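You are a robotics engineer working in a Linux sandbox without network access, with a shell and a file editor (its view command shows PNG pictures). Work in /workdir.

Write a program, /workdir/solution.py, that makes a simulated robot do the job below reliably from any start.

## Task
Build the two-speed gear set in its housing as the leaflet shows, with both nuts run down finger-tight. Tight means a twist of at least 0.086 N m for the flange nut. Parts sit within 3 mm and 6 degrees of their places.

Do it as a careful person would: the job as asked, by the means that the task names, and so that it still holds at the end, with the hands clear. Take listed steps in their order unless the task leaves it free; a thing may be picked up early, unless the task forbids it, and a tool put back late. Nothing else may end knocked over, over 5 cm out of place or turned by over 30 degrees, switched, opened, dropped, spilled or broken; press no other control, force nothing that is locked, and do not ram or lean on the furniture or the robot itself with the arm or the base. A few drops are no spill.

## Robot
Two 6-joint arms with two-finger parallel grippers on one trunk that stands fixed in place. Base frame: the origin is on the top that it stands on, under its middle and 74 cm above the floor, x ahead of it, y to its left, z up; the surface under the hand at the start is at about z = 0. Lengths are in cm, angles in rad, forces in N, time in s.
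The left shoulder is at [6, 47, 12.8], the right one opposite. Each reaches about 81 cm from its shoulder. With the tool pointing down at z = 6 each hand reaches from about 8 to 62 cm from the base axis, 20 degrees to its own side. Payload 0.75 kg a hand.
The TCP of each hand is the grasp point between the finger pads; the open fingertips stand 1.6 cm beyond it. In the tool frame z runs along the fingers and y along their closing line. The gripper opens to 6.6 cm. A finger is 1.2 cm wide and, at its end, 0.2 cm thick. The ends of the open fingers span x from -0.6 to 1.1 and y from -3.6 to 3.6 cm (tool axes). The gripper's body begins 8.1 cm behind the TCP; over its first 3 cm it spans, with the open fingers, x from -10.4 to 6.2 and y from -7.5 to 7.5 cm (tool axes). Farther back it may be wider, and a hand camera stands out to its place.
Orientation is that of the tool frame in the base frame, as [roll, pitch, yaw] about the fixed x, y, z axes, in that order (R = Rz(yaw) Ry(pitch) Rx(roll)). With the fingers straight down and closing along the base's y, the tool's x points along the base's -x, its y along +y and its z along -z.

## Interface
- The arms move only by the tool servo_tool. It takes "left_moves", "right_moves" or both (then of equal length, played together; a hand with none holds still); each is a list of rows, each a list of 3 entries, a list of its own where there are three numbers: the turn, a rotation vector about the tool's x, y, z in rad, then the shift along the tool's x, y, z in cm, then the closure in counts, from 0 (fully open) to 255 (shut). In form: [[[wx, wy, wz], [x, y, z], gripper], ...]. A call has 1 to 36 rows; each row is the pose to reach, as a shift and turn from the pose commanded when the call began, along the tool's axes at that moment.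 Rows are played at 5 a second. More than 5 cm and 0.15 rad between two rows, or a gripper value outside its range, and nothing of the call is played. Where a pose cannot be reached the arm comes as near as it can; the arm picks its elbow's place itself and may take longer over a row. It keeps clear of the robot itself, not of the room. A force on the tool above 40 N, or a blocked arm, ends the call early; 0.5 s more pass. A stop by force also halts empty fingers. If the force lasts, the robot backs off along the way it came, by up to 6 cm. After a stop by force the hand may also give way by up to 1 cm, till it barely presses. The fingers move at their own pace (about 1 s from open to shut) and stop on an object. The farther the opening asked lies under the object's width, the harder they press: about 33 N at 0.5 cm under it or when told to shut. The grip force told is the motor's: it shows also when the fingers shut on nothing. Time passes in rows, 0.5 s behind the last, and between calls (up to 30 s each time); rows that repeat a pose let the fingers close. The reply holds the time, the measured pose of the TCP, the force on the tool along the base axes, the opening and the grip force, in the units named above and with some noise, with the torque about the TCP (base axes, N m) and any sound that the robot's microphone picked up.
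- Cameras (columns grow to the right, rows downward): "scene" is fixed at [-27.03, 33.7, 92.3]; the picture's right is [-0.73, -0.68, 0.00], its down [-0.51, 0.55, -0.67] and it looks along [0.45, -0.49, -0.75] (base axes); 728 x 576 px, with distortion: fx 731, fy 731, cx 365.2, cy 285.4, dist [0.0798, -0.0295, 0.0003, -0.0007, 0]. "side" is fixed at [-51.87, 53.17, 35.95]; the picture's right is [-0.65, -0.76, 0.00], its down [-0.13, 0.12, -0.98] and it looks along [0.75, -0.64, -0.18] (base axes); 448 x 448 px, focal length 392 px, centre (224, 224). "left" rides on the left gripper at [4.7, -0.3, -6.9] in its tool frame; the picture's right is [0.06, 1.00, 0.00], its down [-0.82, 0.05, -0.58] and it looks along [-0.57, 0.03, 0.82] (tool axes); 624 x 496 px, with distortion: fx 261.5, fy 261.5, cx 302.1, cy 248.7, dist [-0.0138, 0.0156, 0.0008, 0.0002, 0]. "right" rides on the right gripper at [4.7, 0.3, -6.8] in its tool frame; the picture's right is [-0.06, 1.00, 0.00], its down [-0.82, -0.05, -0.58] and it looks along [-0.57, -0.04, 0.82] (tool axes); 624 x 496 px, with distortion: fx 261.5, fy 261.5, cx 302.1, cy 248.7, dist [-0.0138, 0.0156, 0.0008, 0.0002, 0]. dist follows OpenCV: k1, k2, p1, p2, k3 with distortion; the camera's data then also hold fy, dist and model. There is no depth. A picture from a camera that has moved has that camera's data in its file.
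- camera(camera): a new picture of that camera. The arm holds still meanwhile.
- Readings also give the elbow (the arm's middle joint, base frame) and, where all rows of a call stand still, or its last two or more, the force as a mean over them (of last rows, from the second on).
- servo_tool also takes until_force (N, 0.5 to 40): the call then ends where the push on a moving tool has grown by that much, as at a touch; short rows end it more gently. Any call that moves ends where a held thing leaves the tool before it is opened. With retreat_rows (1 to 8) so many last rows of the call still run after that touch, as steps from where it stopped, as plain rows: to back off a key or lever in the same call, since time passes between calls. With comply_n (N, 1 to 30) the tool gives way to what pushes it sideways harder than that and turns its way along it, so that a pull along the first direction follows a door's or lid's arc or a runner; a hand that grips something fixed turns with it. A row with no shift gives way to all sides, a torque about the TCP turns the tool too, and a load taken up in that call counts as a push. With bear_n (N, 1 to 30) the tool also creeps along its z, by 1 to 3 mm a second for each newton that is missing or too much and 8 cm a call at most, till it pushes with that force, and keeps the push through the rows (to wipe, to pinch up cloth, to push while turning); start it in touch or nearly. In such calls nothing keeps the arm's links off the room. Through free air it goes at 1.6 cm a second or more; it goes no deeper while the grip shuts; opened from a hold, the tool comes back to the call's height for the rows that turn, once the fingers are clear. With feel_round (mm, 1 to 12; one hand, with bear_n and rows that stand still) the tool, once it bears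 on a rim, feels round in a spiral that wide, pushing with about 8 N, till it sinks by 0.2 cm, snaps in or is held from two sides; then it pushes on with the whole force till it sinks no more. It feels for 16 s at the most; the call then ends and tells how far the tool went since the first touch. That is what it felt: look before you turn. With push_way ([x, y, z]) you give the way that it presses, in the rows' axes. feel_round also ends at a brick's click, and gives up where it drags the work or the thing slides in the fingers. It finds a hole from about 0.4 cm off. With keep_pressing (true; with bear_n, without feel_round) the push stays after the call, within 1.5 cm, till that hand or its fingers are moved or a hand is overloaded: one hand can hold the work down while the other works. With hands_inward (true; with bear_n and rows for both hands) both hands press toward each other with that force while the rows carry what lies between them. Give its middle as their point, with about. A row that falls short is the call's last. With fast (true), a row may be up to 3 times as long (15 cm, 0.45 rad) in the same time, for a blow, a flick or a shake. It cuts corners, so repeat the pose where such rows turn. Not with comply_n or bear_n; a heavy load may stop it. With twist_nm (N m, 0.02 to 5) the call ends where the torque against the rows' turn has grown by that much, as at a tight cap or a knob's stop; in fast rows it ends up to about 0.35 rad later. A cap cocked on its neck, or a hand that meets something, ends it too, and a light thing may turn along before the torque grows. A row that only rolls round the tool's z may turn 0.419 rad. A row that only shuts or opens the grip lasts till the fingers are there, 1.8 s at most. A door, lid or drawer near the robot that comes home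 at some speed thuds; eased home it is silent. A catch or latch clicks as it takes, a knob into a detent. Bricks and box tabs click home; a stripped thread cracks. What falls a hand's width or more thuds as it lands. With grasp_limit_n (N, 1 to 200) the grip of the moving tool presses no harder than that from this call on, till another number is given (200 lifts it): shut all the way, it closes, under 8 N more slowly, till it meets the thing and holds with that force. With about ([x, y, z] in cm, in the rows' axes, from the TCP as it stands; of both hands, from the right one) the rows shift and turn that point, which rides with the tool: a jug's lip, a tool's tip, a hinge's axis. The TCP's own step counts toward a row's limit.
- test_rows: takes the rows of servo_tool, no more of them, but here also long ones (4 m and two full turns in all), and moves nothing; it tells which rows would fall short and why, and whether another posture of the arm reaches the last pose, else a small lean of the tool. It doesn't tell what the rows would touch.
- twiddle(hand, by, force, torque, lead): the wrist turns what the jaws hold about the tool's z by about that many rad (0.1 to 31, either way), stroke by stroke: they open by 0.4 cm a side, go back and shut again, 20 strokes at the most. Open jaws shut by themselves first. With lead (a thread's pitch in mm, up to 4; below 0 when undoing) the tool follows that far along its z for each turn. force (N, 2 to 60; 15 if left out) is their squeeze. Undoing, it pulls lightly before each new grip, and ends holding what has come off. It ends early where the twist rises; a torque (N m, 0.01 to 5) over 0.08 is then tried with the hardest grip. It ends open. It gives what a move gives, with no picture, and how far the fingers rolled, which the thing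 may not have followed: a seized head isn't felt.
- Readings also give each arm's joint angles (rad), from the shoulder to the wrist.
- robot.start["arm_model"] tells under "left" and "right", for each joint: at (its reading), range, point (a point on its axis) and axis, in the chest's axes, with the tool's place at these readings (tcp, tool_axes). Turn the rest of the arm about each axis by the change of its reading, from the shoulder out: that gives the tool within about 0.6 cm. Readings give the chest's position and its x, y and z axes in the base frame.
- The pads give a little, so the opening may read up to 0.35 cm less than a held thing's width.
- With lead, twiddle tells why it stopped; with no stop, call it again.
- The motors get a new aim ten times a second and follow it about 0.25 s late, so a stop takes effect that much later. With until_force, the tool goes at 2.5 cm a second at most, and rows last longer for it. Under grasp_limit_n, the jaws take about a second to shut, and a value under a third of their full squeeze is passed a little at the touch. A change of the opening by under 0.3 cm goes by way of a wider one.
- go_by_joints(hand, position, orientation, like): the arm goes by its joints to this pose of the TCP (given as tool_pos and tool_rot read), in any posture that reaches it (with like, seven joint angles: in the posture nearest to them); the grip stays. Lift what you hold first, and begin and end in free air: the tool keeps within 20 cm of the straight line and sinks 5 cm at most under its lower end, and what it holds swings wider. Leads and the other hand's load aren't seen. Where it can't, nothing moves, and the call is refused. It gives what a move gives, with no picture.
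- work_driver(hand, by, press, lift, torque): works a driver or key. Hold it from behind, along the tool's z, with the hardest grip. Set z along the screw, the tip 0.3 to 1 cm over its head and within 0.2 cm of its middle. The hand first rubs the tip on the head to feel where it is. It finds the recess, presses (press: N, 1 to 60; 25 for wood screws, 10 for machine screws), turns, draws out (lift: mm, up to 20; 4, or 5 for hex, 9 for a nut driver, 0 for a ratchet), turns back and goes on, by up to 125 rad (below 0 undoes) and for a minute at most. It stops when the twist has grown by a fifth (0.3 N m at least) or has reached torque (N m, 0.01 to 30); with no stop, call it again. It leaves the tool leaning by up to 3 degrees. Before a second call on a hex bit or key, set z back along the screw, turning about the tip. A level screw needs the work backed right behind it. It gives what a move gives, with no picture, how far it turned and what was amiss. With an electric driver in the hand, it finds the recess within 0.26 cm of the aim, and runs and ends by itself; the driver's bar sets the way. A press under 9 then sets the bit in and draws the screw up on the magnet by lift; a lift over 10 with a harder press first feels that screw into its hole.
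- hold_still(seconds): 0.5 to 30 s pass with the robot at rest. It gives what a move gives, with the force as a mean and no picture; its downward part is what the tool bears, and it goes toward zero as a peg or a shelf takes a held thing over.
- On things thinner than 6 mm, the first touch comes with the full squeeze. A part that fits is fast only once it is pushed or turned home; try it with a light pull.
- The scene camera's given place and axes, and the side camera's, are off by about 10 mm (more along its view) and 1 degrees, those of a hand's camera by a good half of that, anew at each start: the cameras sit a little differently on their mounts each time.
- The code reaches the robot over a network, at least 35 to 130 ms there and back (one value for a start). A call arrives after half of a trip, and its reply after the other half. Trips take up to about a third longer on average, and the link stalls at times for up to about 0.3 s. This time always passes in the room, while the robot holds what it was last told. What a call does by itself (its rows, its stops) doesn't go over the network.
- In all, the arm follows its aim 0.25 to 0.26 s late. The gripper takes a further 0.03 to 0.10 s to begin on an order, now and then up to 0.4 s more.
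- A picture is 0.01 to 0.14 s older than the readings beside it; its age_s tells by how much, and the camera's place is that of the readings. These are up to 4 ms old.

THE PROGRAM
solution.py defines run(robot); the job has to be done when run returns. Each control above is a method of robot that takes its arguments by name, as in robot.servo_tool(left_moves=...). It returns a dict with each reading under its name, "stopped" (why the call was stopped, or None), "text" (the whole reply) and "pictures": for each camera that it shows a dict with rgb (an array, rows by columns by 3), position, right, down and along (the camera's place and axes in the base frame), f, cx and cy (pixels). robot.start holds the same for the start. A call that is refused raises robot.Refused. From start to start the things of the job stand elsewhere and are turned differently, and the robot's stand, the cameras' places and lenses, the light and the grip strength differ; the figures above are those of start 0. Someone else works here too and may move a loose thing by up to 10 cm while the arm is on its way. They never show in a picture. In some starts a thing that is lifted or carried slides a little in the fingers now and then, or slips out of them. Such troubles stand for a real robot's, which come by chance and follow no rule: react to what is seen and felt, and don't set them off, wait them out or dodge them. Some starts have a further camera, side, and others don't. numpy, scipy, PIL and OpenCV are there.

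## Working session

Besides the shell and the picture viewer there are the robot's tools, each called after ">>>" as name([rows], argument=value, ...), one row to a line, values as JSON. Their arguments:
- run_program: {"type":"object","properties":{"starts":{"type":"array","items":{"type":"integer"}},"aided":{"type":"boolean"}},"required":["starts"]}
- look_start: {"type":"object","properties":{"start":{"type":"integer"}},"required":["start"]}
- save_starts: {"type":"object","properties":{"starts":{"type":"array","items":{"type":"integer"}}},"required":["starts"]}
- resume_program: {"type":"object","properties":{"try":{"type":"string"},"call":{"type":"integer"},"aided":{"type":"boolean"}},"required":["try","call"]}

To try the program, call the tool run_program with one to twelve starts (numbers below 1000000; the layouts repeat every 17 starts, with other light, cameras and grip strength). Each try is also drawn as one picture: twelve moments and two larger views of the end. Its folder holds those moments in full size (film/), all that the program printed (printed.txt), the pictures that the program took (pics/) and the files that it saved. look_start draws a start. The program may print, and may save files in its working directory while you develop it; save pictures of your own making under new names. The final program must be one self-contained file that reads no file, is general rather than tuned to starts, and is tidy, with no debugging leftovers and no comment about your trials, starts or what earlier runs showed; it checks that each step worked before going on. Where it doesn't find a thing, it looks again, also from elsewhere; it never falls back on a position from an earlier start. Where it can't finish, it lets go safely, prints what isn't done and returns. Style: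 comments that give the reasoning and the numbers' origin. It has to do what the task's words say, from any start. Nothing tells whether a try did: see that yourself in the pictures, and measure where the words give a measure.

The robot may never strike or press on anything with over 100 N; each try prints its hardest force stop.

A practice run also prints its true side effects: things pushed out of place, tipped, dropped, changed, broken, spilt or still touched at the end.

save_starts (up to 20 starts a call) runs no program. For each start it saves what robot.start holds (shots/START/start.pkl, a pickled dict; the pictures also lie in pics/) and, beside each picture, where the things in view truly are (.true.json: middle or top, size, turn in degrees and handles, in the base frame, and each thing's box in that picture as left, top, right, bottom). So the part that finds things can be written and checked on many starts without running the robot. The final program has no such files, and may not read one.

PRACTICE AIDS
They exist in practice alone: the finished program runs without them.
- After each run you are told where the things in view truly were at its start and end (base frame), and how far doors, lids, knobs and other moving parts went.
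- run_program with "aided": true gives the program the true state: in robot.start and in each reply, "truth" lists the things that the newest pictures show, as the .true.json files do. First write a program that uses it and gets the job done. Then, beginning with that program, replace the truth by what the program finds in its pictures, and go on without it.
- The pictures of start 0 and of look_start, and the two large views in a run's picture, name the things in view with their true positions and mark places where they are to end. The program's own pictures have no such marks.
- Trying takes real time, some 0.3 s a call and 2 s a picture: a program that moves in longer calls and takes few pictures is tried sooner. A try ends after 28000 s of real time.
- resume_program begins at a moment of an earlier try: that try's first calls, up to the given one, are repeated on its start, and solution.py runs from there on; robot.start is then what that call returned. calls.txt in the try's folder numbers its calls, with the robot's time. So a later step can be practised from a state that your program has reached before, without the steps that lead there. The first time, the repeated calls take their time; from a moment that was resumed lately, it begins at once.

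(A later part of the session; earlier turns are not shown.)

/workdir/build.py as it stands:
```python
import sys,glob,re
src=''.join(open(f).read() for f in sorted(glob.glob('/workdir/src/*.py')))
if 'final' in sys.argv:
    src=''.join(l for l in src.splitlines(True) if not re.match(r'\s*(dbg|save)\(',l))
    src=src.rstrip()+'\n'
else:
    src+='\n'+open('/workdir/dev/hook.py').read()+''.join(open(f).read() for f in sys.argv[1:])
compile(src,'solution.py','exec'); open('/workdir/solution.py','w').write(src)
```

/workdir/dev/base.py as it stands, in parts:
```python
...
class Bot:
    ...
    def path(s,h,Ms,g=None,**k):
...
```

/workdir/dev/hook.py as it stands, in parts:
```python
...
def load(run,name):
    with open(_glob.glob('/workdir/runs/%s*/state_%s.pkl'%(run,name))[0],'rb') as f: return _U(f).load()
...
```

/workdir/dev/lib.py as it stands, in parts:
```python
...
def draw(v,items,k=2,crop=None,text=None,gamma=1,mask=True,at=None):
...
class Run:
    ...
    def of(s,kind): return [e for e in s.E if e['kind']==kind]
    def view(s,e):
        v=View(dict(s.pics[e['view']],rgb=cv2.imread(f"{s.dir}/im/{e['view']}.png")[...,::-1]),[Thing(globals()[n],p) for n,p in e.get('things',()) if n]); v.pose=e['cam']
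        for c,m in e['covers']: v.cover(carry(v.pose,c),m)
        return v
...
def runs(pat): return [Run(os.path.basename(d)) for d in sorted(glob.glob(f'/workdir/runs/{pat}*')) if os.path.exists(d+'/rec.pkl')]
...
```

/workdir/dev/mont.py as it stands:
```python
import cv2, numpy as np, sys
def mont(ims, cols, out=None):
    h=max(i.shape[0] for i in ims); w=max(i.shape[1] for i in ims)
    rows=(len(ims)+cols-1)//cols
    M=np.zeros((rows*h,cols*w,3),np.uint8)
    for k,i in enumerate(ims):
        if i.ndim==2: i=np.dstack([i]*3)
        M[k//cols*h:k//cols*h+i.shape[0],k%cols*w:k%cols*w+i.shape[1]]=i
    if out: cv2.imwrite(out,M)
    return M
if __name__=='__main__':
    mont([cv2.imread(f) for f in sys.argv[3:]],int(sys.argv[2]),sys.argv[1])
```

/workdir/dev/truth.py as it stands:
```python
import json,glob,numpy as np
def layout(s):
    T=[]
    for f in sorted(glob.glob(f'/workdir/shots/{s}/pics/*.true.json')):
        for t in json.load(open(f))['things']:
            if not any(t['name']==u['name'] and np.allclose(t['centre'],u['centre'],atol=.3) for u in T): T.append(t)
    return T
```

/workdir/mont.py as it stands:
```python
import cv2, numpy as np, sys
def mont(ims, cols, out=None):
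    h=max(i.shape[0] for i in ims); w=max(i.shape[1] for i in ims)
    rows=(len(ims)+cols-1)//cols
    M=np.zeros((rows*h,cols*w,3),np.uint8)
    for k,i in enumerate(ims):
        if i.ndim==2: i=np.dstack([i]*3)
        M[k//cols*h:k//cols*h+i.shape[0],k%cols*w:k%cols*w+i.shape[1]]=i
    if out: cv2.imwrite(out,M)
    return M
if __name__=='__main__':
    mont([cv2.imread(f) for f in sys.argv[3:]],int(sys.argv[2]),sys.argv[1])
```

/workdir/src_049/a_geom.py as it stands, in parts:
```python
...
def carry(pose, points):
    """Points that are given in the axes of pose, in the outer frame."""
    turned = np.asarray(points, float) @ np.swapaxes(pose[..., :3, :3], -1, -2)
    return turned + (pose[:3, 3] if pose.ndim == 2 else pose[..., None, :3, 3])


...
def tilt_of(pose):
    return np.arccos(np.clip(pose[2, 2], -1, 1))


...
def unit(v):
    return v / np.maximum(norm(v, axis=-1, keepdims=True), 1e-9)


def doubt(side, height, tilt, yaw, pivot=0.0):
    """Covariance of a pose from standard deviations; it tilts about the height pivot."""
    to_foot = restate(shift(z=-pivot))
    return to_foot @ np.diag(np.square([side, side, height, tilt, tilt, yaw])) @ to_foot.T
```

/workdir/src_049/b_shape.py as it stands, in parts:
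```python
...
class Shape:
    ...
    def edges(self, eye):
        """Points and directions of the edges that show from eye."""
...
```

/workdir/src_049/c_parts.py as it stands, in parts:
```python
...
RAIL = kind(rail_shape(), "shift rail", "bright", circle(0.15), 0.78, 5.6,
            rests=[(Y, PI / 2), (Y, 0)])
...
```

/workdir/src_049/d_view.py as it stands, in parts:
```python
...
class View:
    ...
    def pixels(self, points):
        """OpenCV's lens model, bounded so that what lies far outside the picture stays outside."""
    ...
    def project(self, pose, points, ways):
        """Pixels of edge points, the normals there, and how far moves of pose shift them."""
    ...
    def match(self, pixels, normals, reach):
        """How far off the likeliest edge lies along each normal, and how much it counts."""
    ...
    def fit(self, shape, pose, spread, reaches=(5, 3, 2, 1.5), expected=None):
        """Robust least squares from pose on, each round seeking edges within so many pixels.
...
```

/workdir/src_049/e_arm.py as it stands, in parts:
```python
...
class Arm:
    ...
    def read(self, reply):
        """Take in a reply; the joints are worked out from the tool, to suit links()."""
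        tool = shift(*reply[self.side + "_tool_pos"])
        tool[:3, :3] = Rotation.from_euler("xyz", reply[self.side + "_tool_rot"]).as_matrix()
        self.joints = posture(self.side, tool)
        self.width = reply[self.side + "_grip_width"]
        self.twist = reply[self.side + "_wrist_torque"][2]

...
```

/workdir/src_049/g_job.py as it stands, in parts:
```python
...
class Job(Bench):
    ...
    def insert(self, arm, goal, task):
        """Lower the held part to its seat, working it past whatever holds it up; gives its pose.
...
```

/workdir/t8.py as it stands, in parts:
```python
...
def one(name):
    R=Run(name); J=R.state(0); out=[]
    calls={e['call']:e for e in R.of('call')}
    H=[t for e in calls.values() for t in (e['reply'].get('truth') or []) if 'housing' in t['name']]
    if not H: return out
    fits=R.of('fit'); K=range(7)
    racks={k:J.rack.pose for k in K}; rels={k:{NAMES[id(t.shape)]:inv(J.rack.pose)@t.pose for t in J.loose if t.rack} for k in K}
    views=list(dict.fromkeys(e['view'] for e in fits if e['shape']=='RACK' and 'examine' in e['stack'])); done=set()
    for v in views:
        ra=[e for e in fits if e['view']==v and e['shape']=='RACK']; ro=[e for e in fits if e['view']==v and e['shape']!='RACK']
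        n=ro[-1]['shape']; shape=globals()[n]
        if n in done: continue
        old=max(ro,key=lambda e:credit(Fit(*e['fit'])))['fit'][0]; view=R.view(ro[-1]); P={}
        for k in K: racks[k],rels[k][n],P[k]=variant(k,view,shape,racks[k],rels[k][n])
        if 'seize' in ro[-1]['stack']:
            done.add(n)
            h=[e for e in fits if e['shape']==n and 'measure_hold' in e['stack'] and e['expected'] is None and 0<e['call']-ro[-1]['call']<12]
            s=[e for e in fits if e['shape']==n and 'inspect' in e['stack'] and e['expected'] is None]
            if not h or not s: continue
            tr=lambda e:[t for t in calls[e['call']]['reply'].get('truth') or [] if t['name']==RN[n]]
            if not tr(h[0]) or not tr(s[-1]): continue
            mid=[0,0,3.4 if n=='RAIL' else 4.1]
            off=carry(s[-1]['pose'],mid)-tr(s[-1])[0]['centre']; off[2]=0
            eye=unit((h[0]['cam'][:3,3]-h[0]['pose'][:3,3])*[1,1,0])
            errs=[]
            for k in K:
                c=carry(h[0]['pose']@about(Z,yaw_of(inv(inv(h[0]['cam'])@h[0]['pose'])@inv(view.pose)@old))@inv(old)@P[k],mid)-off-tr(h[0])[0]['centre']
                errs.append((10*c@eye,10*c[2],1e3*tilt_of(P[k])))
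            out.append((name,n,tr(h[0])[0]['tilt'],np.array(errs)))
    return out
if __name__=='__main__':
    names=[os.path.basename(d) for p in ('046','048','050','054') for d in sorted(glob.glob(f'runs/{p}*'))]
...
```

```bash
cd /workdir && python - <<'EOF'
import sys; sys.path.insert(0,'dev')
exec(open('dev/lib.py').read())
R=Run('054_start510014')
calls={e['call']:e for e in R.of('call')}
print([t['name'] for t in calls[247]['reply']['truth']]); print(calls[247]['reply']['truth'][0])
EOF
sed -i "/H=\[t for e in calls/d; s/    if not H: return out/    if not any(e['reply'].get('truth') for e in calls.values()): return out/" t8.py; time OMP_NUM_THREADS=1 timeout 550 python t8.py
```

```text
['ball bearing', 'ball bearing', 'ball bearing', 'ball bearing', 'input shaft', 'output shaft', 'small drive gear', 'large driven gear', 'large drive gear', 'small driven gear', 'spacer sleeve', 'grooved shift collar', 'shift fork', 'shift rail', 'bearing plate', 'flange nut']
{'name': 'ball bearing', 'centre': [31.0, -12.1, 2.4], 'size': [3.2, 3.2, 1.0], 'yaw': 126.0, 'tilt': 0, 'foot_top_z': [1.9, 2.9]}
INPUT_SHAFT 20
   0 mean [0.4 0.1 6.1] sd [0.6 0.5 3.5] max [ 1.9  1.2 16. ]
   1 mean [0.4 0.2 3.3] sd [0.6 0.4 1.6] max [1.7 0.9 6.1]
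   2 mean [0.5 0.3 3. ] sd [0.6 0.5 1.3] max [1.8 1.2 5.6]
   3 mean [0.5 0.3 3.1] sd [0.6 0.5 1.2] max [1.7 1.2 5.5]
   4 mean [0.4 0.2 3.1] sd [0.6 0.5 1.3] max [1.5 1.2 5.5]
   5 mean [0.4 0.3 1.9] sd [0.6 0.5 0.7] max [1.6 1.1 3. ]
   6 mean [0.4 0.2 1.9] sd [0.6 0.4 0.7] max [1.3 1.  3.1]
OUTPUT_SHAFT 22
   0 mean [-0.   0.4  6.7] sd [0.8 2.3 4.1] max [ 2.1 10.8 15.1]
   1 mean [0.1 0.4 2.8] sd [0.8 2.3 1.5] max [ 1.6 10.8  6.3]
   2 mean [0.3 1.  2.2] sd [0.8 2.4 1.4] max [ 2.  11.9  6.9]
   3 mean [0.4 1.  2.1] sd [0.8 2.4 1.4] max [ 2.  11.9  6.8]
   4 mean [0.2 0.9 2.2] sd [0.8 2.4 0.9] max [ 1.5 11.8  4.2]
   5 mean [0.2 0.9 1.4] sd [0.8 2.4 0.7] max [ 1.5 11.7  3. ]
   6 mean [0.1 0.7 1.9] sd [0.8 2.4 0.9] max [ 1.6 11.3  3.7]
RAIL 20
   0 mean [-0.2  0.1 13.3] sd [ 1.   0.9 12.2] max [ 3.4  2.4 55.4]
   1 mean [-0.2 -0.2  1.1] sd [0.7 0.6 0.5] max [1.5 1.2 1.9]
   2 mean [-0.1  0.2  1. ] sd [0.8 0.5 0.5] max [2.2 1.3 1.8]
   3 mean [-0.1  0.1  0.9] sd [0.8 0.6 0.6] max [2.1 1.2 1.8]
   4 mean [-0.3  0.1  1. ] sd [0.8 0.6 0.5] max [1.8 1.2 2. ]
   5 mean [-0.3 -0.   0.6] sd [0.8 0.6 0.3] max [1.8 1.3 1.1]
   6 mean [-0.3 -0.   0.7] sd [0.8 0.8 0.4] max [2.  1.9 1.7]
048_start152 3 [[-0.0, 2.4, 55.4], [-1.0, -0.5, 0.2], [-0.5, 0.0, 0.5], [-0.6, 0.0, 0.4], [-1.0, -0.5, 0.8], [-1.0, -0.5, 0.3], [-1.1, -0.6, 0.4]]
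054_start510014 3 [[3.4, 2.2, 35.2], [1.2, 0.6, 0.8], [2.2, 1.3, 0.3], [2.1, 1.2, 0.3], [1.5, 0.9, 0.5], [1.5, 0.9, 0.3], [1.4, 0.8, 0.5]]
real	2m16.681s
user	4m26.715s
sys	0m0.833s
```

```bash
cd /workdir && for r in 050_start164 050_start163; do W=170 ./lg $r | sed -n '/STATE 9/,/STATE 10/p' | grep -v "sight\|fly\|grasp off"; done; ls runs/053_start510014; cat runs/053_start510014/printed.txt | tail -3; wc -l runs/053_start510014/calls.txt
```

```text
[216 364s] STATE 9
[216 364s] STEP shift rail left 0.667 pitch 0.15 place -44.36
[219 370s] examine [(0.79, 67, ([ 0.04, -0.02, -0. , -0.01, 0.02, -0. ]))]
[221 373s] examine [(0.77, 66, ([ 0.01, -0.01, -0. , 0. , -0.01, 0. ]))]
[223 376s] gripped 0.66 [0.8 0.6 -1.4 -1.7 -4.5 -0.3]
[224 377s] bring 2.557 [-0.5 0.2 0.2 2.1 5.0 2.5] 0.66
[226 381s] held 0.774 53 [-3.1 4.8 0.6 68.1 45.9 -0.3] 0.66 ERR [-8.0 4.3 -0.6] tilt2 yaw0
[226 381s] held 0.765 51 [-3.5 5.3 2.7 72.2 49.6 -0.3] 0.66 ERR [-8.3 4.7 1.5] tilt2 yaw0
[227 384s] bring 8.25 [1.8 0.9 0.1 4.3 -3.2 2.4] 0.66
[228 384s] held 0.577 52 [-0.2 1.1 0.2 18.8 4.0 -0.1] 0.66 ERR [-6.2 2.7 -0.3] tilt3 yaw0
[228 384s] held 0.745 51 [-1.4 2.6 6.0 -9.4 -14.9 0.1] 0.66 ERR [-9.1 4.9 5.3] tilt3 yaw0
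[229 387s] bring 8.25 [-0.6 0.2 1.7 -3.0 2.7 -3.7] 0.66
[231 388s] bring 7.4 [-0.1 -0.1 1.5 -0.3 1.3 0.3] 0.66
[232 390s] bring 6.698 [0.2 -0.5 0.9 0.7 -0.5 -0.4] 0.66
[233 392s] bring 5.939 [0.0 0.1 1.4 -2.0 -0.1 4.2] 0.66
[234 393s] bring 5.225 [-0.5 0.4 1.8 0.6 1.7 -2.9] 0.69
[235 395s] bring 4.559 [-0.4 -0.2 1.9 0.7 -0.8 0.5] 0.69
[236 397s] bring 3.898 [-0.2 -0.4 8.2 -12.2 -2.2 -2.6] 0.69
[237 402s] wiggle 4.218 [-0.6 0.1 4.1 -7.8 0.1 -0.6] 0.69
[239 404s] bring 4.968 [0.0 0.6 0.1 3.2 1.4 4.0] 0.69
[240 405s] bring 4.118 [0.2 -0.7 7.0 -5.6 -1.1 -0.5] 0.69
[241 411s] wiggle 4.318 [-0.1 0.3 3.5 -2.1 1.1 -3.5] 0.69
[243 412s] bring 4.99 [0.5 0.5 0.5 2.8 -0.9 5.0] 0.69
[244 414s] bring 4.14 [0.6 -0.0 7.0 -3.4 -1.8 0.6] 0.69
[245 419s] wiggle 4.345 [0.3 0.1 4.0 -0.4 0.6 6.5] 0.69
[247 421s] bring 5.042 [-0.6 0.2 0.0 2.7 -1.0 -1.5] 0.69
[248 423s] bring 4.192 [-0.5 -0.4 5.5 -2.6 -1.7 -1.9] 0.69
[249 428s] wiggle 4.247 [-0.8 0.1 3.2 -4.5 1.7 -0.7] 0.69
[251 430s] bring 4.905 [0.9 0.6 0.1 3.2 -0.8 2.6] 0.69
[252 431s] bring 4.055 [0.9 0.4 5.1 -1.2 -1.3 5.2] 0.69
[253 437s] wiggle 4.064 [0.7 0.6 3.2 -3.9 -0.1 -2.2] 0.69
[255 438s] bring 4.693 [-0.9 2.2 0.4 2.6 0.5 -4.3] 0.69
[256 440s] bring 3.843 [-0.3 -0.1 6.9 -4.0 -0.5 4.2] 0.69
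[257 445s] wiggle 4.035 [-0.6 0.2 5.4 -4.0 -0.1 -1.9] 0.69
[259 447s] bring 4.892 [0.2 -0.7 0.4 2.5 -1.0 0.5] 0.69
[260 449s] bring 4.042 [-0.1 -0.7 3.4 -3.8 -0.3 3.7] 0.69
[261 454s] wiggle 3.879 [-0.4 -0.9 3.3 -3.8 0.0 -1.3] 0.69
[263 456s] bring 4.539 [1.1 1.6 1.1 6.5 -0.2 5.7] 0.69
[264 457s] bring 3.689 [1.2 0.4 8.4 -1.8 -3.4 -0.6] 0.69
[265 463s] wiggle 4.03 [1.2 0.5 4.4 -9.0 -1.0 4.3] 0.69
[267 464s] bring 4.802 [-1.7 0.3 0.7 1.0 0.5 -2.3] 0.69
[268 466s] bring 3.952 [-1.6 -0.4 4.8 -2.2 2.0 -0.9] 0.69
[269 472s] wiggle 3.932 [-2.0 0.4 3.1 0.0 2.5 -6.8] 0.69
[271 473s] bring 4.567 [1.7 -0.3 -0.1 2.9 -5.0 3.0] 0.69
[272 475s] bring 3.717 [0.8 -0.2 1.6 -3.5 -1.6 -1.2] 0.69
[273 476s] bring 3.1 [0.8 -2.0 7.2 -16.4 -1.0 -1.7] 0.69
[277 480s] seated 0.711 45 [0.4 -0.3 2.7 -13.5 -10.4 1832.6] ERR [-6.5 2.9 2.7] tilt1 yaw0
[277 480s] TRUTH ['shift rail [27.6, -5.5] z[3.4, 10.2] tilt1 yaw101.0']
[277 480s] STATE 10
[225 371s] STATE 9
[225 371s] STEP shift rail left 0.674 pitch 0.15 place -45.04
[228 378s] examine [(0.77, 66, ([ 0.01, -0. , 0. , -0. , 0. , -0. ]))]
[230 380s] examine [(0.73, 66, ([-0. , 0.05, 0.01, -0. , -0. , -0. ]))]
[231 381s] gripped 0.65 [0.1 0.8 1.3 -0.5 -4.4 5.9]
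[232 383s] bring 2.694 [-0.1 0.2 0.5 -0.4 -2.5 4.2] 0.65
[234 387s] held 0.86 50 [-0.5 0.5 0.4 -1.7 0.2 0.0] 0.65 ERR [0.8 0.6 1.0] tilt1 yaw0
[235 390s] bring 8.25 [0.4 0.4 0.8 0.9 -1.1 2.3] 0.65
[236 390s] held 0.86 50 [-0.5 0.5 0.4 -2.8 1.3 0.0] 0.65 ERR [0.8 0.6 0.4] tilt1 yaw0
[237 392s] bring 8.25 [0.2 -0.4 0.4 -3.4 -0.3 0.3] 0.65
[239 393s] bring 7.4 [0.6 -1.0 4.4 -8.2 -2.8 3.6] 0.65
[240 399s] wiggle 7.344 [0.6 0.6 0.4 -1.2 -2.8 1.6] 0.65
[242 401s] bring 6.576 [0.4 -0.5 3.6 -4.3 0.2 1.6] 0.65
[243 406s] wiggle 6.433 [0.0 0.8 0.2 0.6 -0.5 0.4] 0.65
[245 408s] bring 5.599 [0.6 -0.2 5.4 -3.9 -2.2 5.1] 0.65
[246 413s] wiggle 5.642 [0.3 0.1 0.7 0.3 -0.8 5.5] 0.65
[248 415s] bring 4.885 [0.3 -0.6 6.2 -4.6 -3.5 -4.1] 0.65
[249 420s] wiggle 5.009 [0.2 0.5 -0.6 0.5 1.5 2.1] 0.68
[251 422s] bring 4.105 [0.3 0.3 1.9 -2.4 -0.9 3.4] 0.68
[252 424s] bring 3.443 [-0.2 0.8 0.2 1.1 1.1 -1.0] 0.68
[256 427s] seated 0.833 42 [-0.3 -0.1 2.3 0.2 -25.4 1568.2] ERR [-0.1 1.5 2.3] tilt0 yaw0
[256 427s] TRUTH ['shift rail [27.6, -5.5] z[3.4, 10.2] tilt0 yaw105.0']
[256 427s] STATE 10
calls.txt
film
film.png
pics
printed.txt
solution.py
Stopped: no hand can bring the shift rail to its place. Not fitted: shift rail, large drive gear, small driven gear, bearing plate, ball bearing, ball bearing, flange nut, flange nut.
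385 runs/053_start510014/calls.txt
```

```bash
cd /workdir && sed -n 1,60p src/f_bench.py; sed -n 335,500p src/f_bench.py; grep -n "on_table" src/*.py
```

```text
# ---------------------------------------------------------------------------
# The bench: where things are, and how a hand gets about between them
# ---------------------------------------------------------------------------

ON_TABLE = (PLATE, RACK, FORK, LARGE_DRIVE, LARGE_DRIVEN, SMALL_DRIVE, SMALL_DRIVEN, BEARING,
            SLEEVE, COLLAR, NUT)
COUNTS = {BEARING: 4, NUT: 2}
# A fallen part as two pictures show it: what speaks for it at all, and how well its edges fit.
Clue = namedtuple("Clue", "evidence edges pose")
# Looks at the housing that between them turn every joint: distance, spin, lean and pitch.
POSTURES = (30, 0, 0.5), (25, 1.3, 0.1, 0.3), (23, 2.5, 0.3), (22, 0.3), (25, -1.3, 0.1, 0.3)
# As far as the two hands reach.
TABLE = np.array(list(itertools.product(range(2, 63, 4), range(-54, 55, 4), [1.0])))


def hand_pose(point, heading, pitch=0.0):
    """The tool at a point, its camera looking along heading, its fingers raised by pitch."""
    return shift(*point) @ about(Z, heading) @ about(Y, -pitch) @ DOWN


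def raised(pose, rise):
    """The pose so much higher. Beside the trunk it also draws away, or the robot may refuse it."""
    away = min(0.7 * rise, max(11 - norm(pose[:2, 3]), 0))
    return shift(*away * unit(pose[:2, 3]), rise) @ pose


def ground_tints(view, shape, pose, gap):
    """The colours of the ground just outside a shape."""
    corners = carry(pose, shape.corners).astype(np.float32)
    points, ways = along(cv2.convexHull(corners[:, :2].copy())[:, 0], 60)
    points = np.insert(points + gap * ways[:, ::-1] * [1, -1], 2, corners[:, 2].min(), 1)
    hidden = shape.hides(carry(inv(pose), points), (inv(pose) @ view.pose)[:3, 3])
    return view.tints(points[~hidden])


def bareness(view, shape, pose, table_tint):
    """How much of the ground round a shape has the table's hue."""
    _, red, blue = (ground_tints(view, shape, pose, 0.1 + 0.15 * shape.radius) - table_tint).T
    # Shade and lamps shift a colour between warm and cold, but hardly toward green or purple.
    return np.mean((abs(red + blue) < 0.07) & (abs(red - blue) < 0.18))


def contrast(view, shape, pose):
    """From 0 to 1, how well the marked hue fills a part's outline and ends there."""
    inside = carry(pose, shape.patch if shape is BEARING else shape.inside)
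    hull = cv2.convexHull(np.float32(view.pixels(carry(pose, shape.corners))))[:, 0]
    points, ways = along(hull, 60)
    gap = 0.25 * view.focal[0] / norm(view.pose[:3, 3] - pose[:3, 3])
    outside = points + gap * ways[:, ::-1] * [1, -1]
    # What a finger hides speaks neither for nor against it.
    within, around = (np.nan_to_num(sample(view.marked, pixels[None]), nan=0.4).mean()
                      for pixels in (view.pixels(inside), outside))
    return within * (1 - around) ** 2


def from_above(shape, rest):
    """What a part lying that way shows from above, as a flat shape; and the part's pose in it."""
    if tilt_of(rest) == 0:
        return shape, rest
    rest = shift(*-carry(rest, shape.corners).mean(0)[:2]) @ rest
        """Those of the shapes of which fewer are known than the leaflet lists."""
        known = [thing.shape for thing in self.things]
        return [shape for shape in shapes if known.count(shape) < COUNTS.get(shape, 1)]

    def candidates(self, arm, view, shape, plan):
        """Places in a plan that have the shape's edges and colour, and bare table all round."""
        def looks_right(pose):
            return (bareness(view, shape, pose, arm.table_tint) > 0.7
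                    and has_colour(view, shape, pose))

        for merit, pose in plan.find(shape, 8 if shape.radius < 3 else 3):
            # Beyond 45 cm there are too few pixels to tell the small parts apart.
            if merit > 0.2 and norm(view.pose[:3, 3] - pose[:3, 3]) < 45 and looks_right(pose):
                fit = view.fit(shape, pose, doubt(0.5, 0.2, 0.01, 0.2), (4, 3, 2, 1.5))
                if shape in (SMALL_DRIVE, LARGE_DRIVE):  # any tooth fits; the bore must decide
                    turned = fit.pose @ about(Z, shape.headings[:len(shape.headings) // 6])
                    fit = max((view.fit(shape, pose, doubt(0.05, 0.05, 0.005, 0.01), (2, 1.5))
                               for pose in turned), key=credit)
                whole = len(shape.edges((inv(fit.pose) @ view.pose)[:3, 3])[0])
                least = 0.55 if shape in GEARS else 0.72  # teeth blur from afar
                if fit.count > 0.7 * whole and fit.share > least and looks_right(fit.pose):
                    yield fit

    def scan(self, arm, view):
        """Enter the missing things that a picture shows on the table."""
        ray = view.pose[:3, :3] @ [0, -0.35, 1]
        middle, plans = view.pose[:3, 3] - ray * view.pose[2, 3] / ray[2], {}
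        for shape in self.missing():
            key = shape.face, 0.125 if shape.radius < 3 else 0.25
            if key not in plans:
                plans[key] = Plan(view, middle, 25, *key)
            for fit in self.candidates(arm, view, shape, plans[key]):
                if shape in self.missing() and self.room(fit.pose[None, :3, 3]) > 0.5:
                    dbg("found", shape.name, fit.pose[:3, 3], fit.share)
                    self.loose.append(Thing(shape, fit.pose))

    def could_lie(self, shape, pose, slack):
        """A part lies inside nothing, and rests on the table or on something known."""
        corners, inside = carry(pose, shape.corners[::3]), carry(pose, shape.inside)
        lowest, gaps = corners[:, 2].min(), self.room(inside[:, None])
        return (min(lowest, np.percentile(gaps, 20)) > -slack
                and min(lowest, gaps.min(), self.room(corners)) < slack)

    def hue_fails(self, shape, pose):
        """Upright steel mirrors the table, and a rod that lies on the rack has much its hue."""
        if tilt_of(pose) < 0.1:
            return shape is not NUT
        return (shape in RODS and abs(tilt_of(pose) - PI / 2) < 0.15
                and RACK.slabs[0].distance(middle_of(shape, inv(self.rack.pose) @ pose)) < 1.2)

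    def evidence(self, view, shape, fit):
        """From 0 to 1, what speaks for a fallen part: its edges, and its hue against the ground."""
        by_hue = credit(fit) ** 0.5 * contrast(view, shape, fit.pose)
        # Where only edges can tell, they count by what they have over those of clutter.
        by_edges = 2 * (credit(fit) - 0.38) * self.hue_fails(shape, fit.pose)
        return self.could_lie(shape, fit.pose, 0.55) * max(by_hue, by_edges)

    def strays(self, view, shape, middle, reach):
        """Fits of a fallen part, however it lies and whatever it lies on; the likeliest first."""
        def promising(merit, pose):
            return (merit > 0.15 and self.could_lie(shape, pose, 0.9)
                    and (merit > 0.25 and self.hue_fails(shape, pose)
                         or contrast(view, shape, pose) > 0.25))

        # It may lie on the table, on something flat, on the rack or on the deck. The plate may also
        # lie on the shafts, and what is fitted after it on the plate.
        tops = {PLATE: (SHAFT_TOP,), BEARING: (PLATE_TOP,), NUT: (PLATE_TOP,)}
        fits, grounds = [], (0, 1, RACK.height, DECK) + tops.get(shape, ())
        for rest in shape.rests:
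            flat, rest = from_above(shape, rest)
            quarters = [0] if flat is shape else range(4)
            # An upright part with a bore may also hang anywhere on a shaft.
            for ground in grounds + (4, 6, 8) * (flat is shape and shape not in RODS):
                plan = Plan(view, middle, reach, ground + flat.face, 0.125 * (1 + (shape is PLATE)))
                places = plan.find(flat, 2 + int(reach / 2))
                for (merit, place), quarter in itertools.product(places, quarters):
                    pose = place @ about(Z, quarter * PI / 2) @ rest
                    if promising(merit, pose):
                        fits.append(fit_stray(view, shape, pose, 6))
        return sorted(fits, key=lambda fit: -self.evidence(view, shape, fit))

    def follow_up(self, arm, view, shape, checked):
        """Look at the likeliest stray in a picture from another side, and add it to checked."""
        view.single_out(shape, arm.table_tint)
        view.wipe_known(shape)
        fits = [fit for fit in self.strays(view, shape, arm.tool[:3, 3], 18)
                if sum(apart(fit.pose, clue.pose) < 2.5 for clue in checked) < 2]
        dbg("  strays", [(round(float(self.evidence(view, shape, fit)), 2), fit.pose[:3, 3], round(float(tilt_of(fit.pose)), 2)) for fit in fits[:2]], truth_near(np.eye(4), 200, shape.name))
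        if not fits or self.evidence(view, shape, fits[0]) < 0.25:
            return
        middle = middle_of(shape, fits[0].pose)
        looks = list(self.close_looks(middle, 16))
        if not looks:
            return
        other, pose = max(looks, key=lambda look: apart(look[1] @ look[0].mount, view.pose))
        self.travel(other, pose)
        closer = other.look(self.things)
        closer.single_out(shape, other.table_tint)
        closer.wipe_known(shape)
        rivals = [fit for fit in fits if norm(middle_of(shape, fit.pose) - middle) < 2.5][:4]
        rivals += self.strays(closer, shape, middle, max(shape.radius, shape.height / 2) + 2)[:4]
        clues = []
        for rival in rivals:
            second = fit_stray(closer, shape, rival.pose, 12)
            first = view.hunt(shape, second.pose, arm.spread(second.pose), 1, 4)
            evidence = min(self.evidence(view, shape, first), self.evidence(closer, shape, second))
            clues.append(Clue(evidence, credit(first) * credit(second), second.pose))
        checked.append(max(clues, key=lambda clue: clue.evidence * clue.edges))
        dbg("  checked", *checked[-1][:2], checked[-1].pose[:3, 3], checked[-1].pose[:3, 2], truth_off(checked[-1].pose, shape))

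    def close_looks(self, point, distance):
        """Poses from which the nearer hand sees a point from above."""
        arm = self.working if abs(point[1]) < 8 else self.arms[int(point[1] < 0)]
        for spin in 0, 2.6, -1.3, 1.3:
            for farther in 0, 4, 8:
                pose = self.viewpoint(arm, point, distance + farther, spin, 0.1, slope=0.33)
                if arm.margin(pose) > 0 and self.room(carry(pose, hand_points(FULL_OPEN))) > 1:
                    yield arm, pose
                    break

    def lookouts(self):
        """Raised hand poses, with the chance that each finds a part at each place of the table.

        They are drawn anew each time, so that a second search looks from elsewhere.
        """
        for arm in 100 * self.arms:
            x, y, heading = self.dice.uniform((16, 0.2, -PI), (48, 0.9, PI))
            place = np.array([x, y * SHOULDERS[arm.side][1], 23])
            pose = arm.leaned(hand_pose(place, heading, 0.25), place)
            if arm.margin(pose) > 0 and self.room(carry(pose, hand_points(FULL_OPEN))) > 2:
                arm.view.pose = pose @ arm.mount
                # From 30 cm a nut is 17 pixels wide, which is enough; from 48 cm it is only 11.
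                chance = np.clip((48 - norm(TABLE - arm.view.pose[:3, 3], axis=1)) / 20, 0, 0.85)
                for corner in itertools.product((-2, 2), (-2, 2), [0]):
                    chance *= arm.view.shows(TABLE + corner)
                yield arm, pose, chance

    def wide_looks(self, point=(28, 0), spread=60):
        """Poses that cover the table; each shows the most of what is still unseen near point."""
        def worth(lookout):
            arm, pose, chance = lookout
            swing = abs(arm.joints_for(pose) - arm.joints).max()
            seconds = 4 + swing + 6 * (arm is not self.working)
            return likely @ chance / seconds

        likely = np.exp(-norm(TABLE[:, :2] - point, axis=1) / spread)
        lookouts = list(self.lookouts())
        for _ in range(24):  # enough to see every place from close by about twice
            lookouts.sort(key=worth)
            arm, pose, chance = lookouts.pop()
            likely *= 1 - chance
            yield arm, pose

    def look_over(self, arm, pose):
        arm.opening = FULL_OPEN
        self.travel(arm, pose)
        view = arm.look(self.things)
        self.scan(arm, view)
        return view

    def survey(self):
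        """Look over the whole table; a part that does not show is searched for at its step."""
        for arm, pose in itertools.chain(self.wide_looks(), self.wide_looks()):
            if not self.missing():
                return
            self.look_over(arm, pose)
src/a_geom.py:89:def on_table(pose):
src/f_bench.py:245:                self.housing.pose = on_table(best.pose)
src/f_bench.py:257:                self.posts.append(Thing(LEAFLET_BULK, on_table(fit.pose)))
```

```bash
cd /workdir && sed -n 500,530p src/f_bench.py; C=3 python dev/show.py 050_start164 3.5 "(230,60,370,280)" 226 228 230r && cp v/a.png v/b1.png && C=3 python dev/show.py 046_start147 3.5 "(230,60,370,280)" 230 232 234r && python -c "
import cv2,numpy as np
cv2.imwrite('v/railheld.png',np.vstack([cv2.imread('v/b1.png'),cv2.imread('v/a.png')]))"
```

```text
            self.look_over(arm, pose)
        if self.missing([RACK]):
            raise Trouble("the shaft rack is nowhere to be seen")

    def search(self, shape):
        """Look for a part however it lies, first where it went missing, till it is found."""
        looks, checked = self.wide_looks(), []
        if self.lost_at is not None:
            looks = itertools.chain(self.close_looks(np.r_[self.lost_at, 0], 22),
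                                    self.wide_looks(self.lost_at, 15))
        self.lost_at = None
        for count, (arm, pose) in enumerate(looks):
            view = self.look_over(arm, pose)
            if self.missing([shape]):
                self.follow_up(arm, view, shape, checked)
                # The longer nothing better turns up, the less it takes to convince.
                enough = max(0.46 - 0.015 * count, 0.28)
                clues = [clue for clue in checked if clue.evidence > enough]
                if clues:
                    best = max(clues, key=lambda clue: clue.evidence * clue.edges)
                    self.loose.append(Thing(shape, best.pose, stray=True))
                    checked = []
            if not self.missing([shape]):
                return
        raise Trouble(f"the {shape.name} is nowhere to be seen")
```

View /workdir/v/railheld.png

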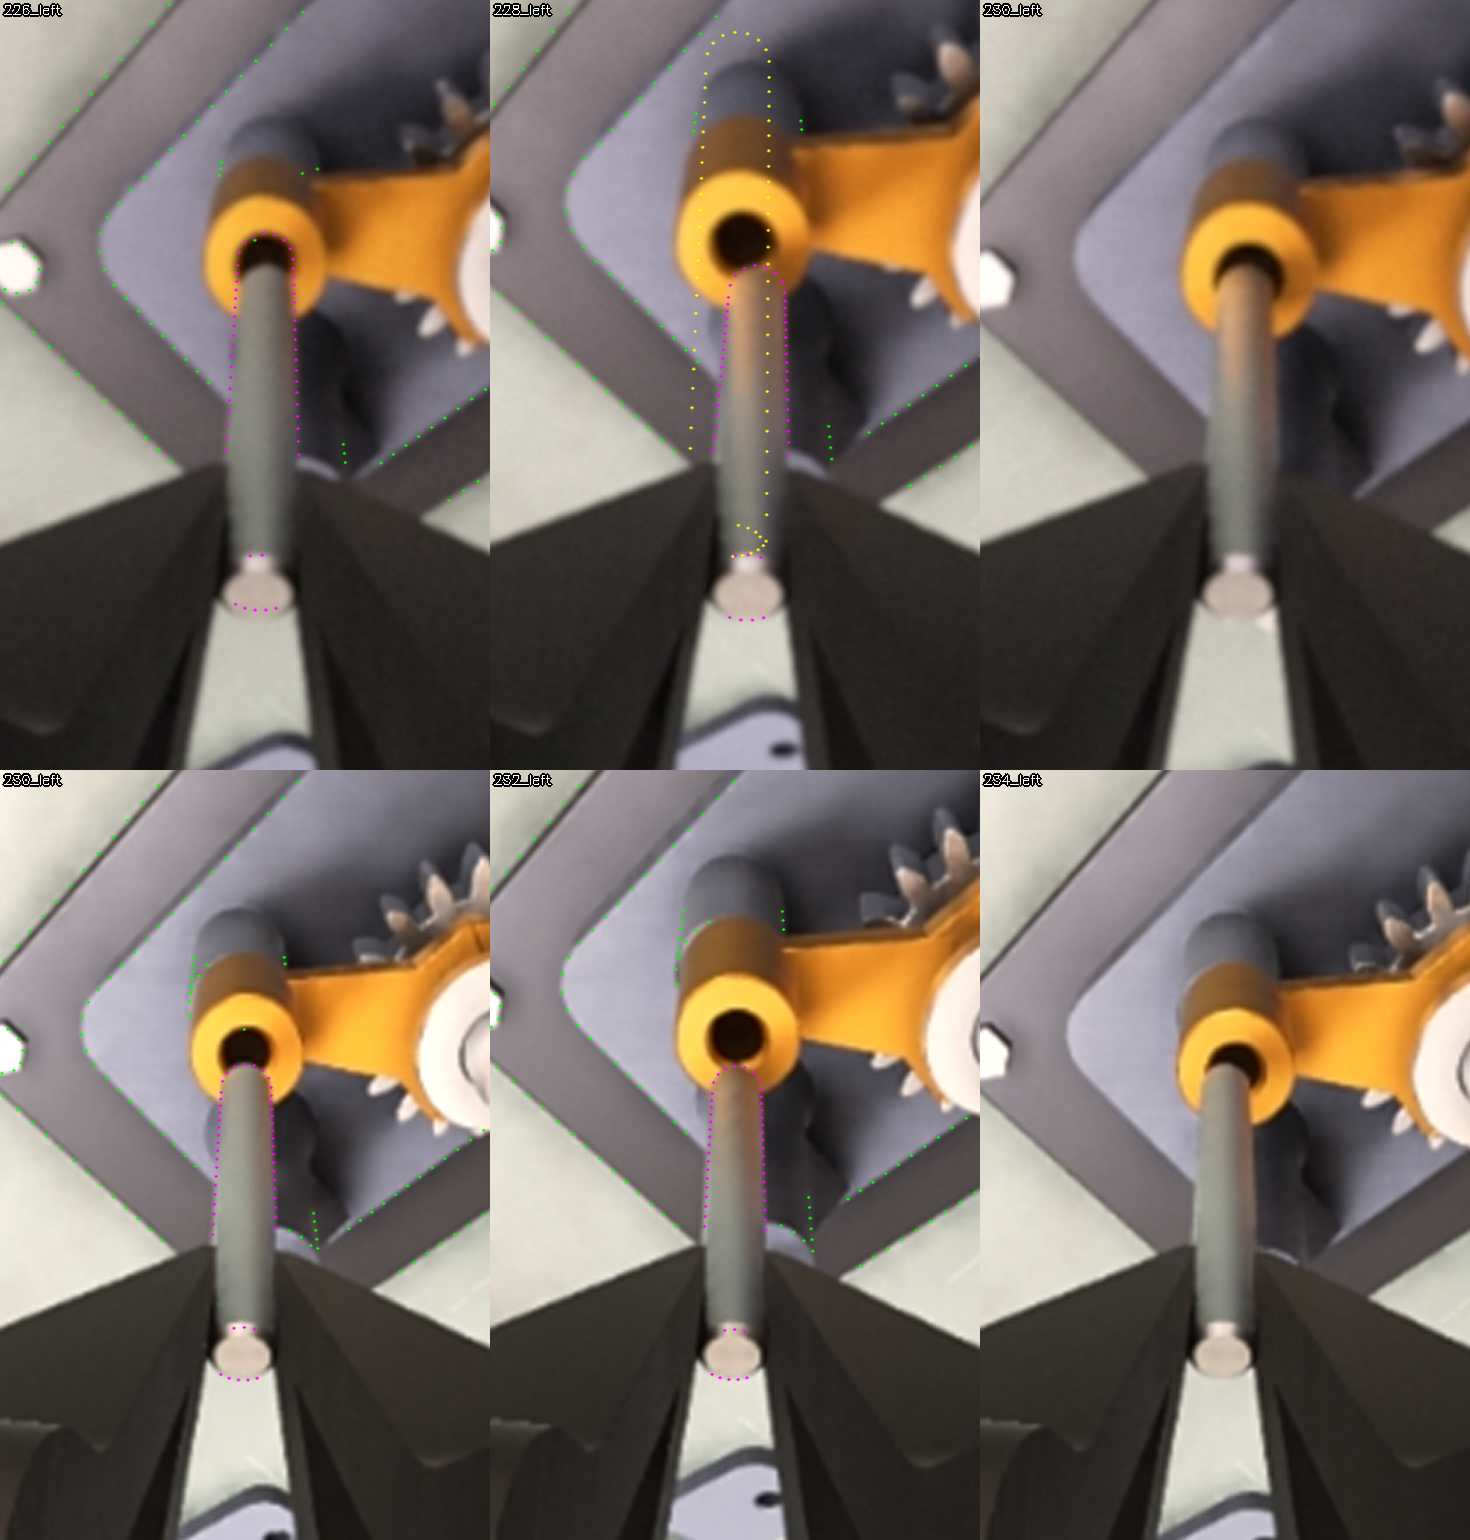

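```bash
cd /workdir && cat > t9.py <<'EOF'
import sys; sys.path.insert(0,'dev')
exec(open('dev/lib.py').read())
import pickle
D=[]
for R in runs('046')+runs('048')+runs('050')+runs('054'):
    calls={e['call']:e for e in R.of('call')}; seen=set()
    for e in R.of('fit'):
        if e['shape']=='RAIL' and e['expected'] is None and e['view'] not in seen and 'fit_stray' not in e['stack']:
            kind='held' if 'measure_hold' in e['stack'] else 'seat' if 'inspect' in e['stack'] else 'rack' if 'examine' in e['stack'] else None
            t=[t for t in calls[e['call']]['reply'].get('truth') or [] if t['name']=='shift rail']
            if kind and t: seen.add(e['view']); D.append(dict(run=R.name,kind=kind,e=e,pic=R.pics[e['view']],dir=R.dir,t=t[0],tool=[l for l in R.of('look') if l['view']==e['view']][0]))
pickle.dump(D,open('/tmp/railviews.pkl','wb')); print(len(D))
EOF
python t9.py; cat > t10.py <<'EOF'
import sys; sys.path.insert(0,'dev')
exec(open('dev/lib.py').read())
D=pickle.load(open('/tmp/railviews.pkl','rb'))
def V(d):
    R=Run.__new__(Run); R.dir=d['dir']; R.pics={d['e']['view']:d['pic']}; return R.view(d['e'])
if __name__=='__main__':
  G={}
  for d in D:
    e=d['e']; v=V(d); p=e['pose']
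    dz=carry(p,[0,0,3.4])[2]-d['t']['centre'][2]
    if abs(dz)>.12 or d['t']['tilt']>1 or tilt_of(p)>.02: continue
    f=v.fit(RAIL,p,doubt(.05,.02,.004,.01,5.6),(3,2,1.5))
    P,W=v.edges(RAIL,f.pose); px,n,m=v.project(f.pose,P,W); g,tr=v.match(px,n,2.5)
    out=((v.pixels(carry(f.pose,P+.01*unit(P*[1,1,0])))-px)*n).sum(1)/.01
    up=((v.pixels(carry(f.pose,P+[0,0,.01]))-px)*n).sum(1)/.01
    wall=abs(W[:,2])>.9
    for name,s in ('wall_lo',wall&(P[:,2]<3)),('wall_hi',wall&(P[:,2]>=3)),('foot',~wall&(P[:,2]<1)),('far',~wall&(abs(P[:,2]-6.72)<.001)),('near',~wall&(abs(P[:,2]-6.75)<.001)):
        s2=s&(tr>0)
        if s2.sum()>2: G.setdefault((d['kind'],name),[]).append((np.mean(g[s2]*np.sign(out[s2])),np.mean(abs(out[s2])),s2.sum()/s.sum()))
  for k in sorted(G):
    a=np.array(G[k]); print(k,len(a),'px %.2f sd %.2f  cm %.3f found %.2f'%(np.median(a[:,0]),a[:,0].std(),np.median(a[:,0]/a[:,1]),a[:,2].mean()))
EOF
python t10.py
```

```text
179Traceback (most recent call last):
  File "/workdir/t10.py", line 13, in <module>
    P,W=v.edges(RAIL,f.pose); px,n,m=v.project(f.pose,P,W); g,tr=v.match(px,n,2.5)
                                                                 ~~~~~~~^^^^^^^^^^
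  File "/workdir/src/d_view.py", line 142, in match
    across, lengthwise = self.slopes(pixels[:, None] + normals[:, None] * offsets[:, None],
                         ~~~~~~~~~~~^^^^^^^^^^^^^^^^^^^^^^^^^^^^^^^^^^^^^^^^^^^^^^^^^^^^^^^
                                     normals)
                                     ^^^^^^^^
  File "/workdir/src/d_view.py", line 134, in slopes
    gx = sample(self.slope_x, pixels, cv2.INTER_CUBIC)
  File "/workdir/src/d_view.py", line 22, in sample
    return cv2.remap(image, pixels.astype(np.float32), None, how)
           ~~~~~~~~~^^^^^^^^^^^^^^^^^^^^^^^^^^^^^^^^^^^^^^^^^^^^^
cv2.error: OpenCV(4.12.0) /io/opencv/modules/imgproc/src/imgwarp.cpp:1703: error: (-215:Assertion failed) !_map1.empty() in function 'remap'
```

```bash
cd /workdir && python build.py final && md5sum solution.py && sed -i 's/^    P,W=v.edges(RAIL,f.pose); px/    if f.count<8: continue\n    P,W=v.edges(RAIL,f.pose); px/' t10.py && python t10.py
```

```text
7d521aebce49f3c2fdf013baa11cf76f  solution.py
('rack', 'far') 43 px 0.36 sd 0.76  cm 0.015 found 0.91
('rack', 'near') 43 px 0.30 sd 0.54  cm 0.011 found 0.84
('rack', 'wall_hi') 43 px -0.01 sd 0.20  cm -0.001 found 0.97
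('rack', 'wall_lo') 43 px -0.11 sd 0.20  cm -0.006 found 0.92
('seat', 'far') 34 px 0.29 sd 0.36  cm 0.013 found 0.96
('seat', 'near') 34 px 0.68 sd 0.44  cm 0.031 found 0.99
('seat', 'wall_hi') 34 px -0.12 sd 0.18  cm -0.005 found 0.87
```

```bash
cd /workdir && sed -i "s/return R.view(d\['e'\])/return R.view(dict(d['e'],covers=d['e']['covers'][:6]))/" t10.py && python t10.py && cat > t11.py <<'EOF'
exec(open('t10.py').read().split("if __name__")[0])
H=[d for d in D if d['kind']=='held']
ims=[]
for d in H[::4][:18]:
    v=V(d); p=d['e']['pose']; c=v.pixels(carry(p,[0,0,6.8]))
    ims.append(draw(v,[(RAIL,p)],k=7,crop=(250,300),text=d['run'][-4:]+' dz%.1f'%(10*(carry(p,[0,0,3.4])[2]-d['t']['centre'][2])),mask=False,at=c))
mont(ims,6,'/workdir/v/railtops.png')
EOF
python t11.py
```

```text
('held', 'far') 58 px 0.73 sd 0.90  cm 0.032 found 0.94
('held', 'foot') 58 px 0.00 sd 0.25  cm 0.000 found 0.91
('held', 'near') 28 px 0.09 sd 0.70  cm 0.003 found 0.95
('held', 'wall_hi') 58 px 0.23 sd 0.29  cm 0.009 found 0.96
('held', 'wall_lo') 58 px 0.11 sd 0.20  cm 0.005 found 0.91
('rack', 'far') 43 px 0.36 sd 0.76  cm 0.015 found 0.91
('rack', 'near') 43 px 0.30 sd 0.54  cm 0.011 found 0.84
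('rack', 'wall_hi') 43 px -0.01 sd 0.20  cm -0.001 found 0.97
('rack', 'wall_lo') 43 px -0.11 sd 0.20  cm -0.006 found 0.92
('seat', 'far') 34 px 0.29 sd 0.36  cm 0.013 found 0.96
('seat', 'near') 34 px 0.68 sd 0.44  cm 0.031 found 0.99
('seat', 'wall_hi') 34 px -0.12 sd 0.18  cm -0.005 found 0.87
```

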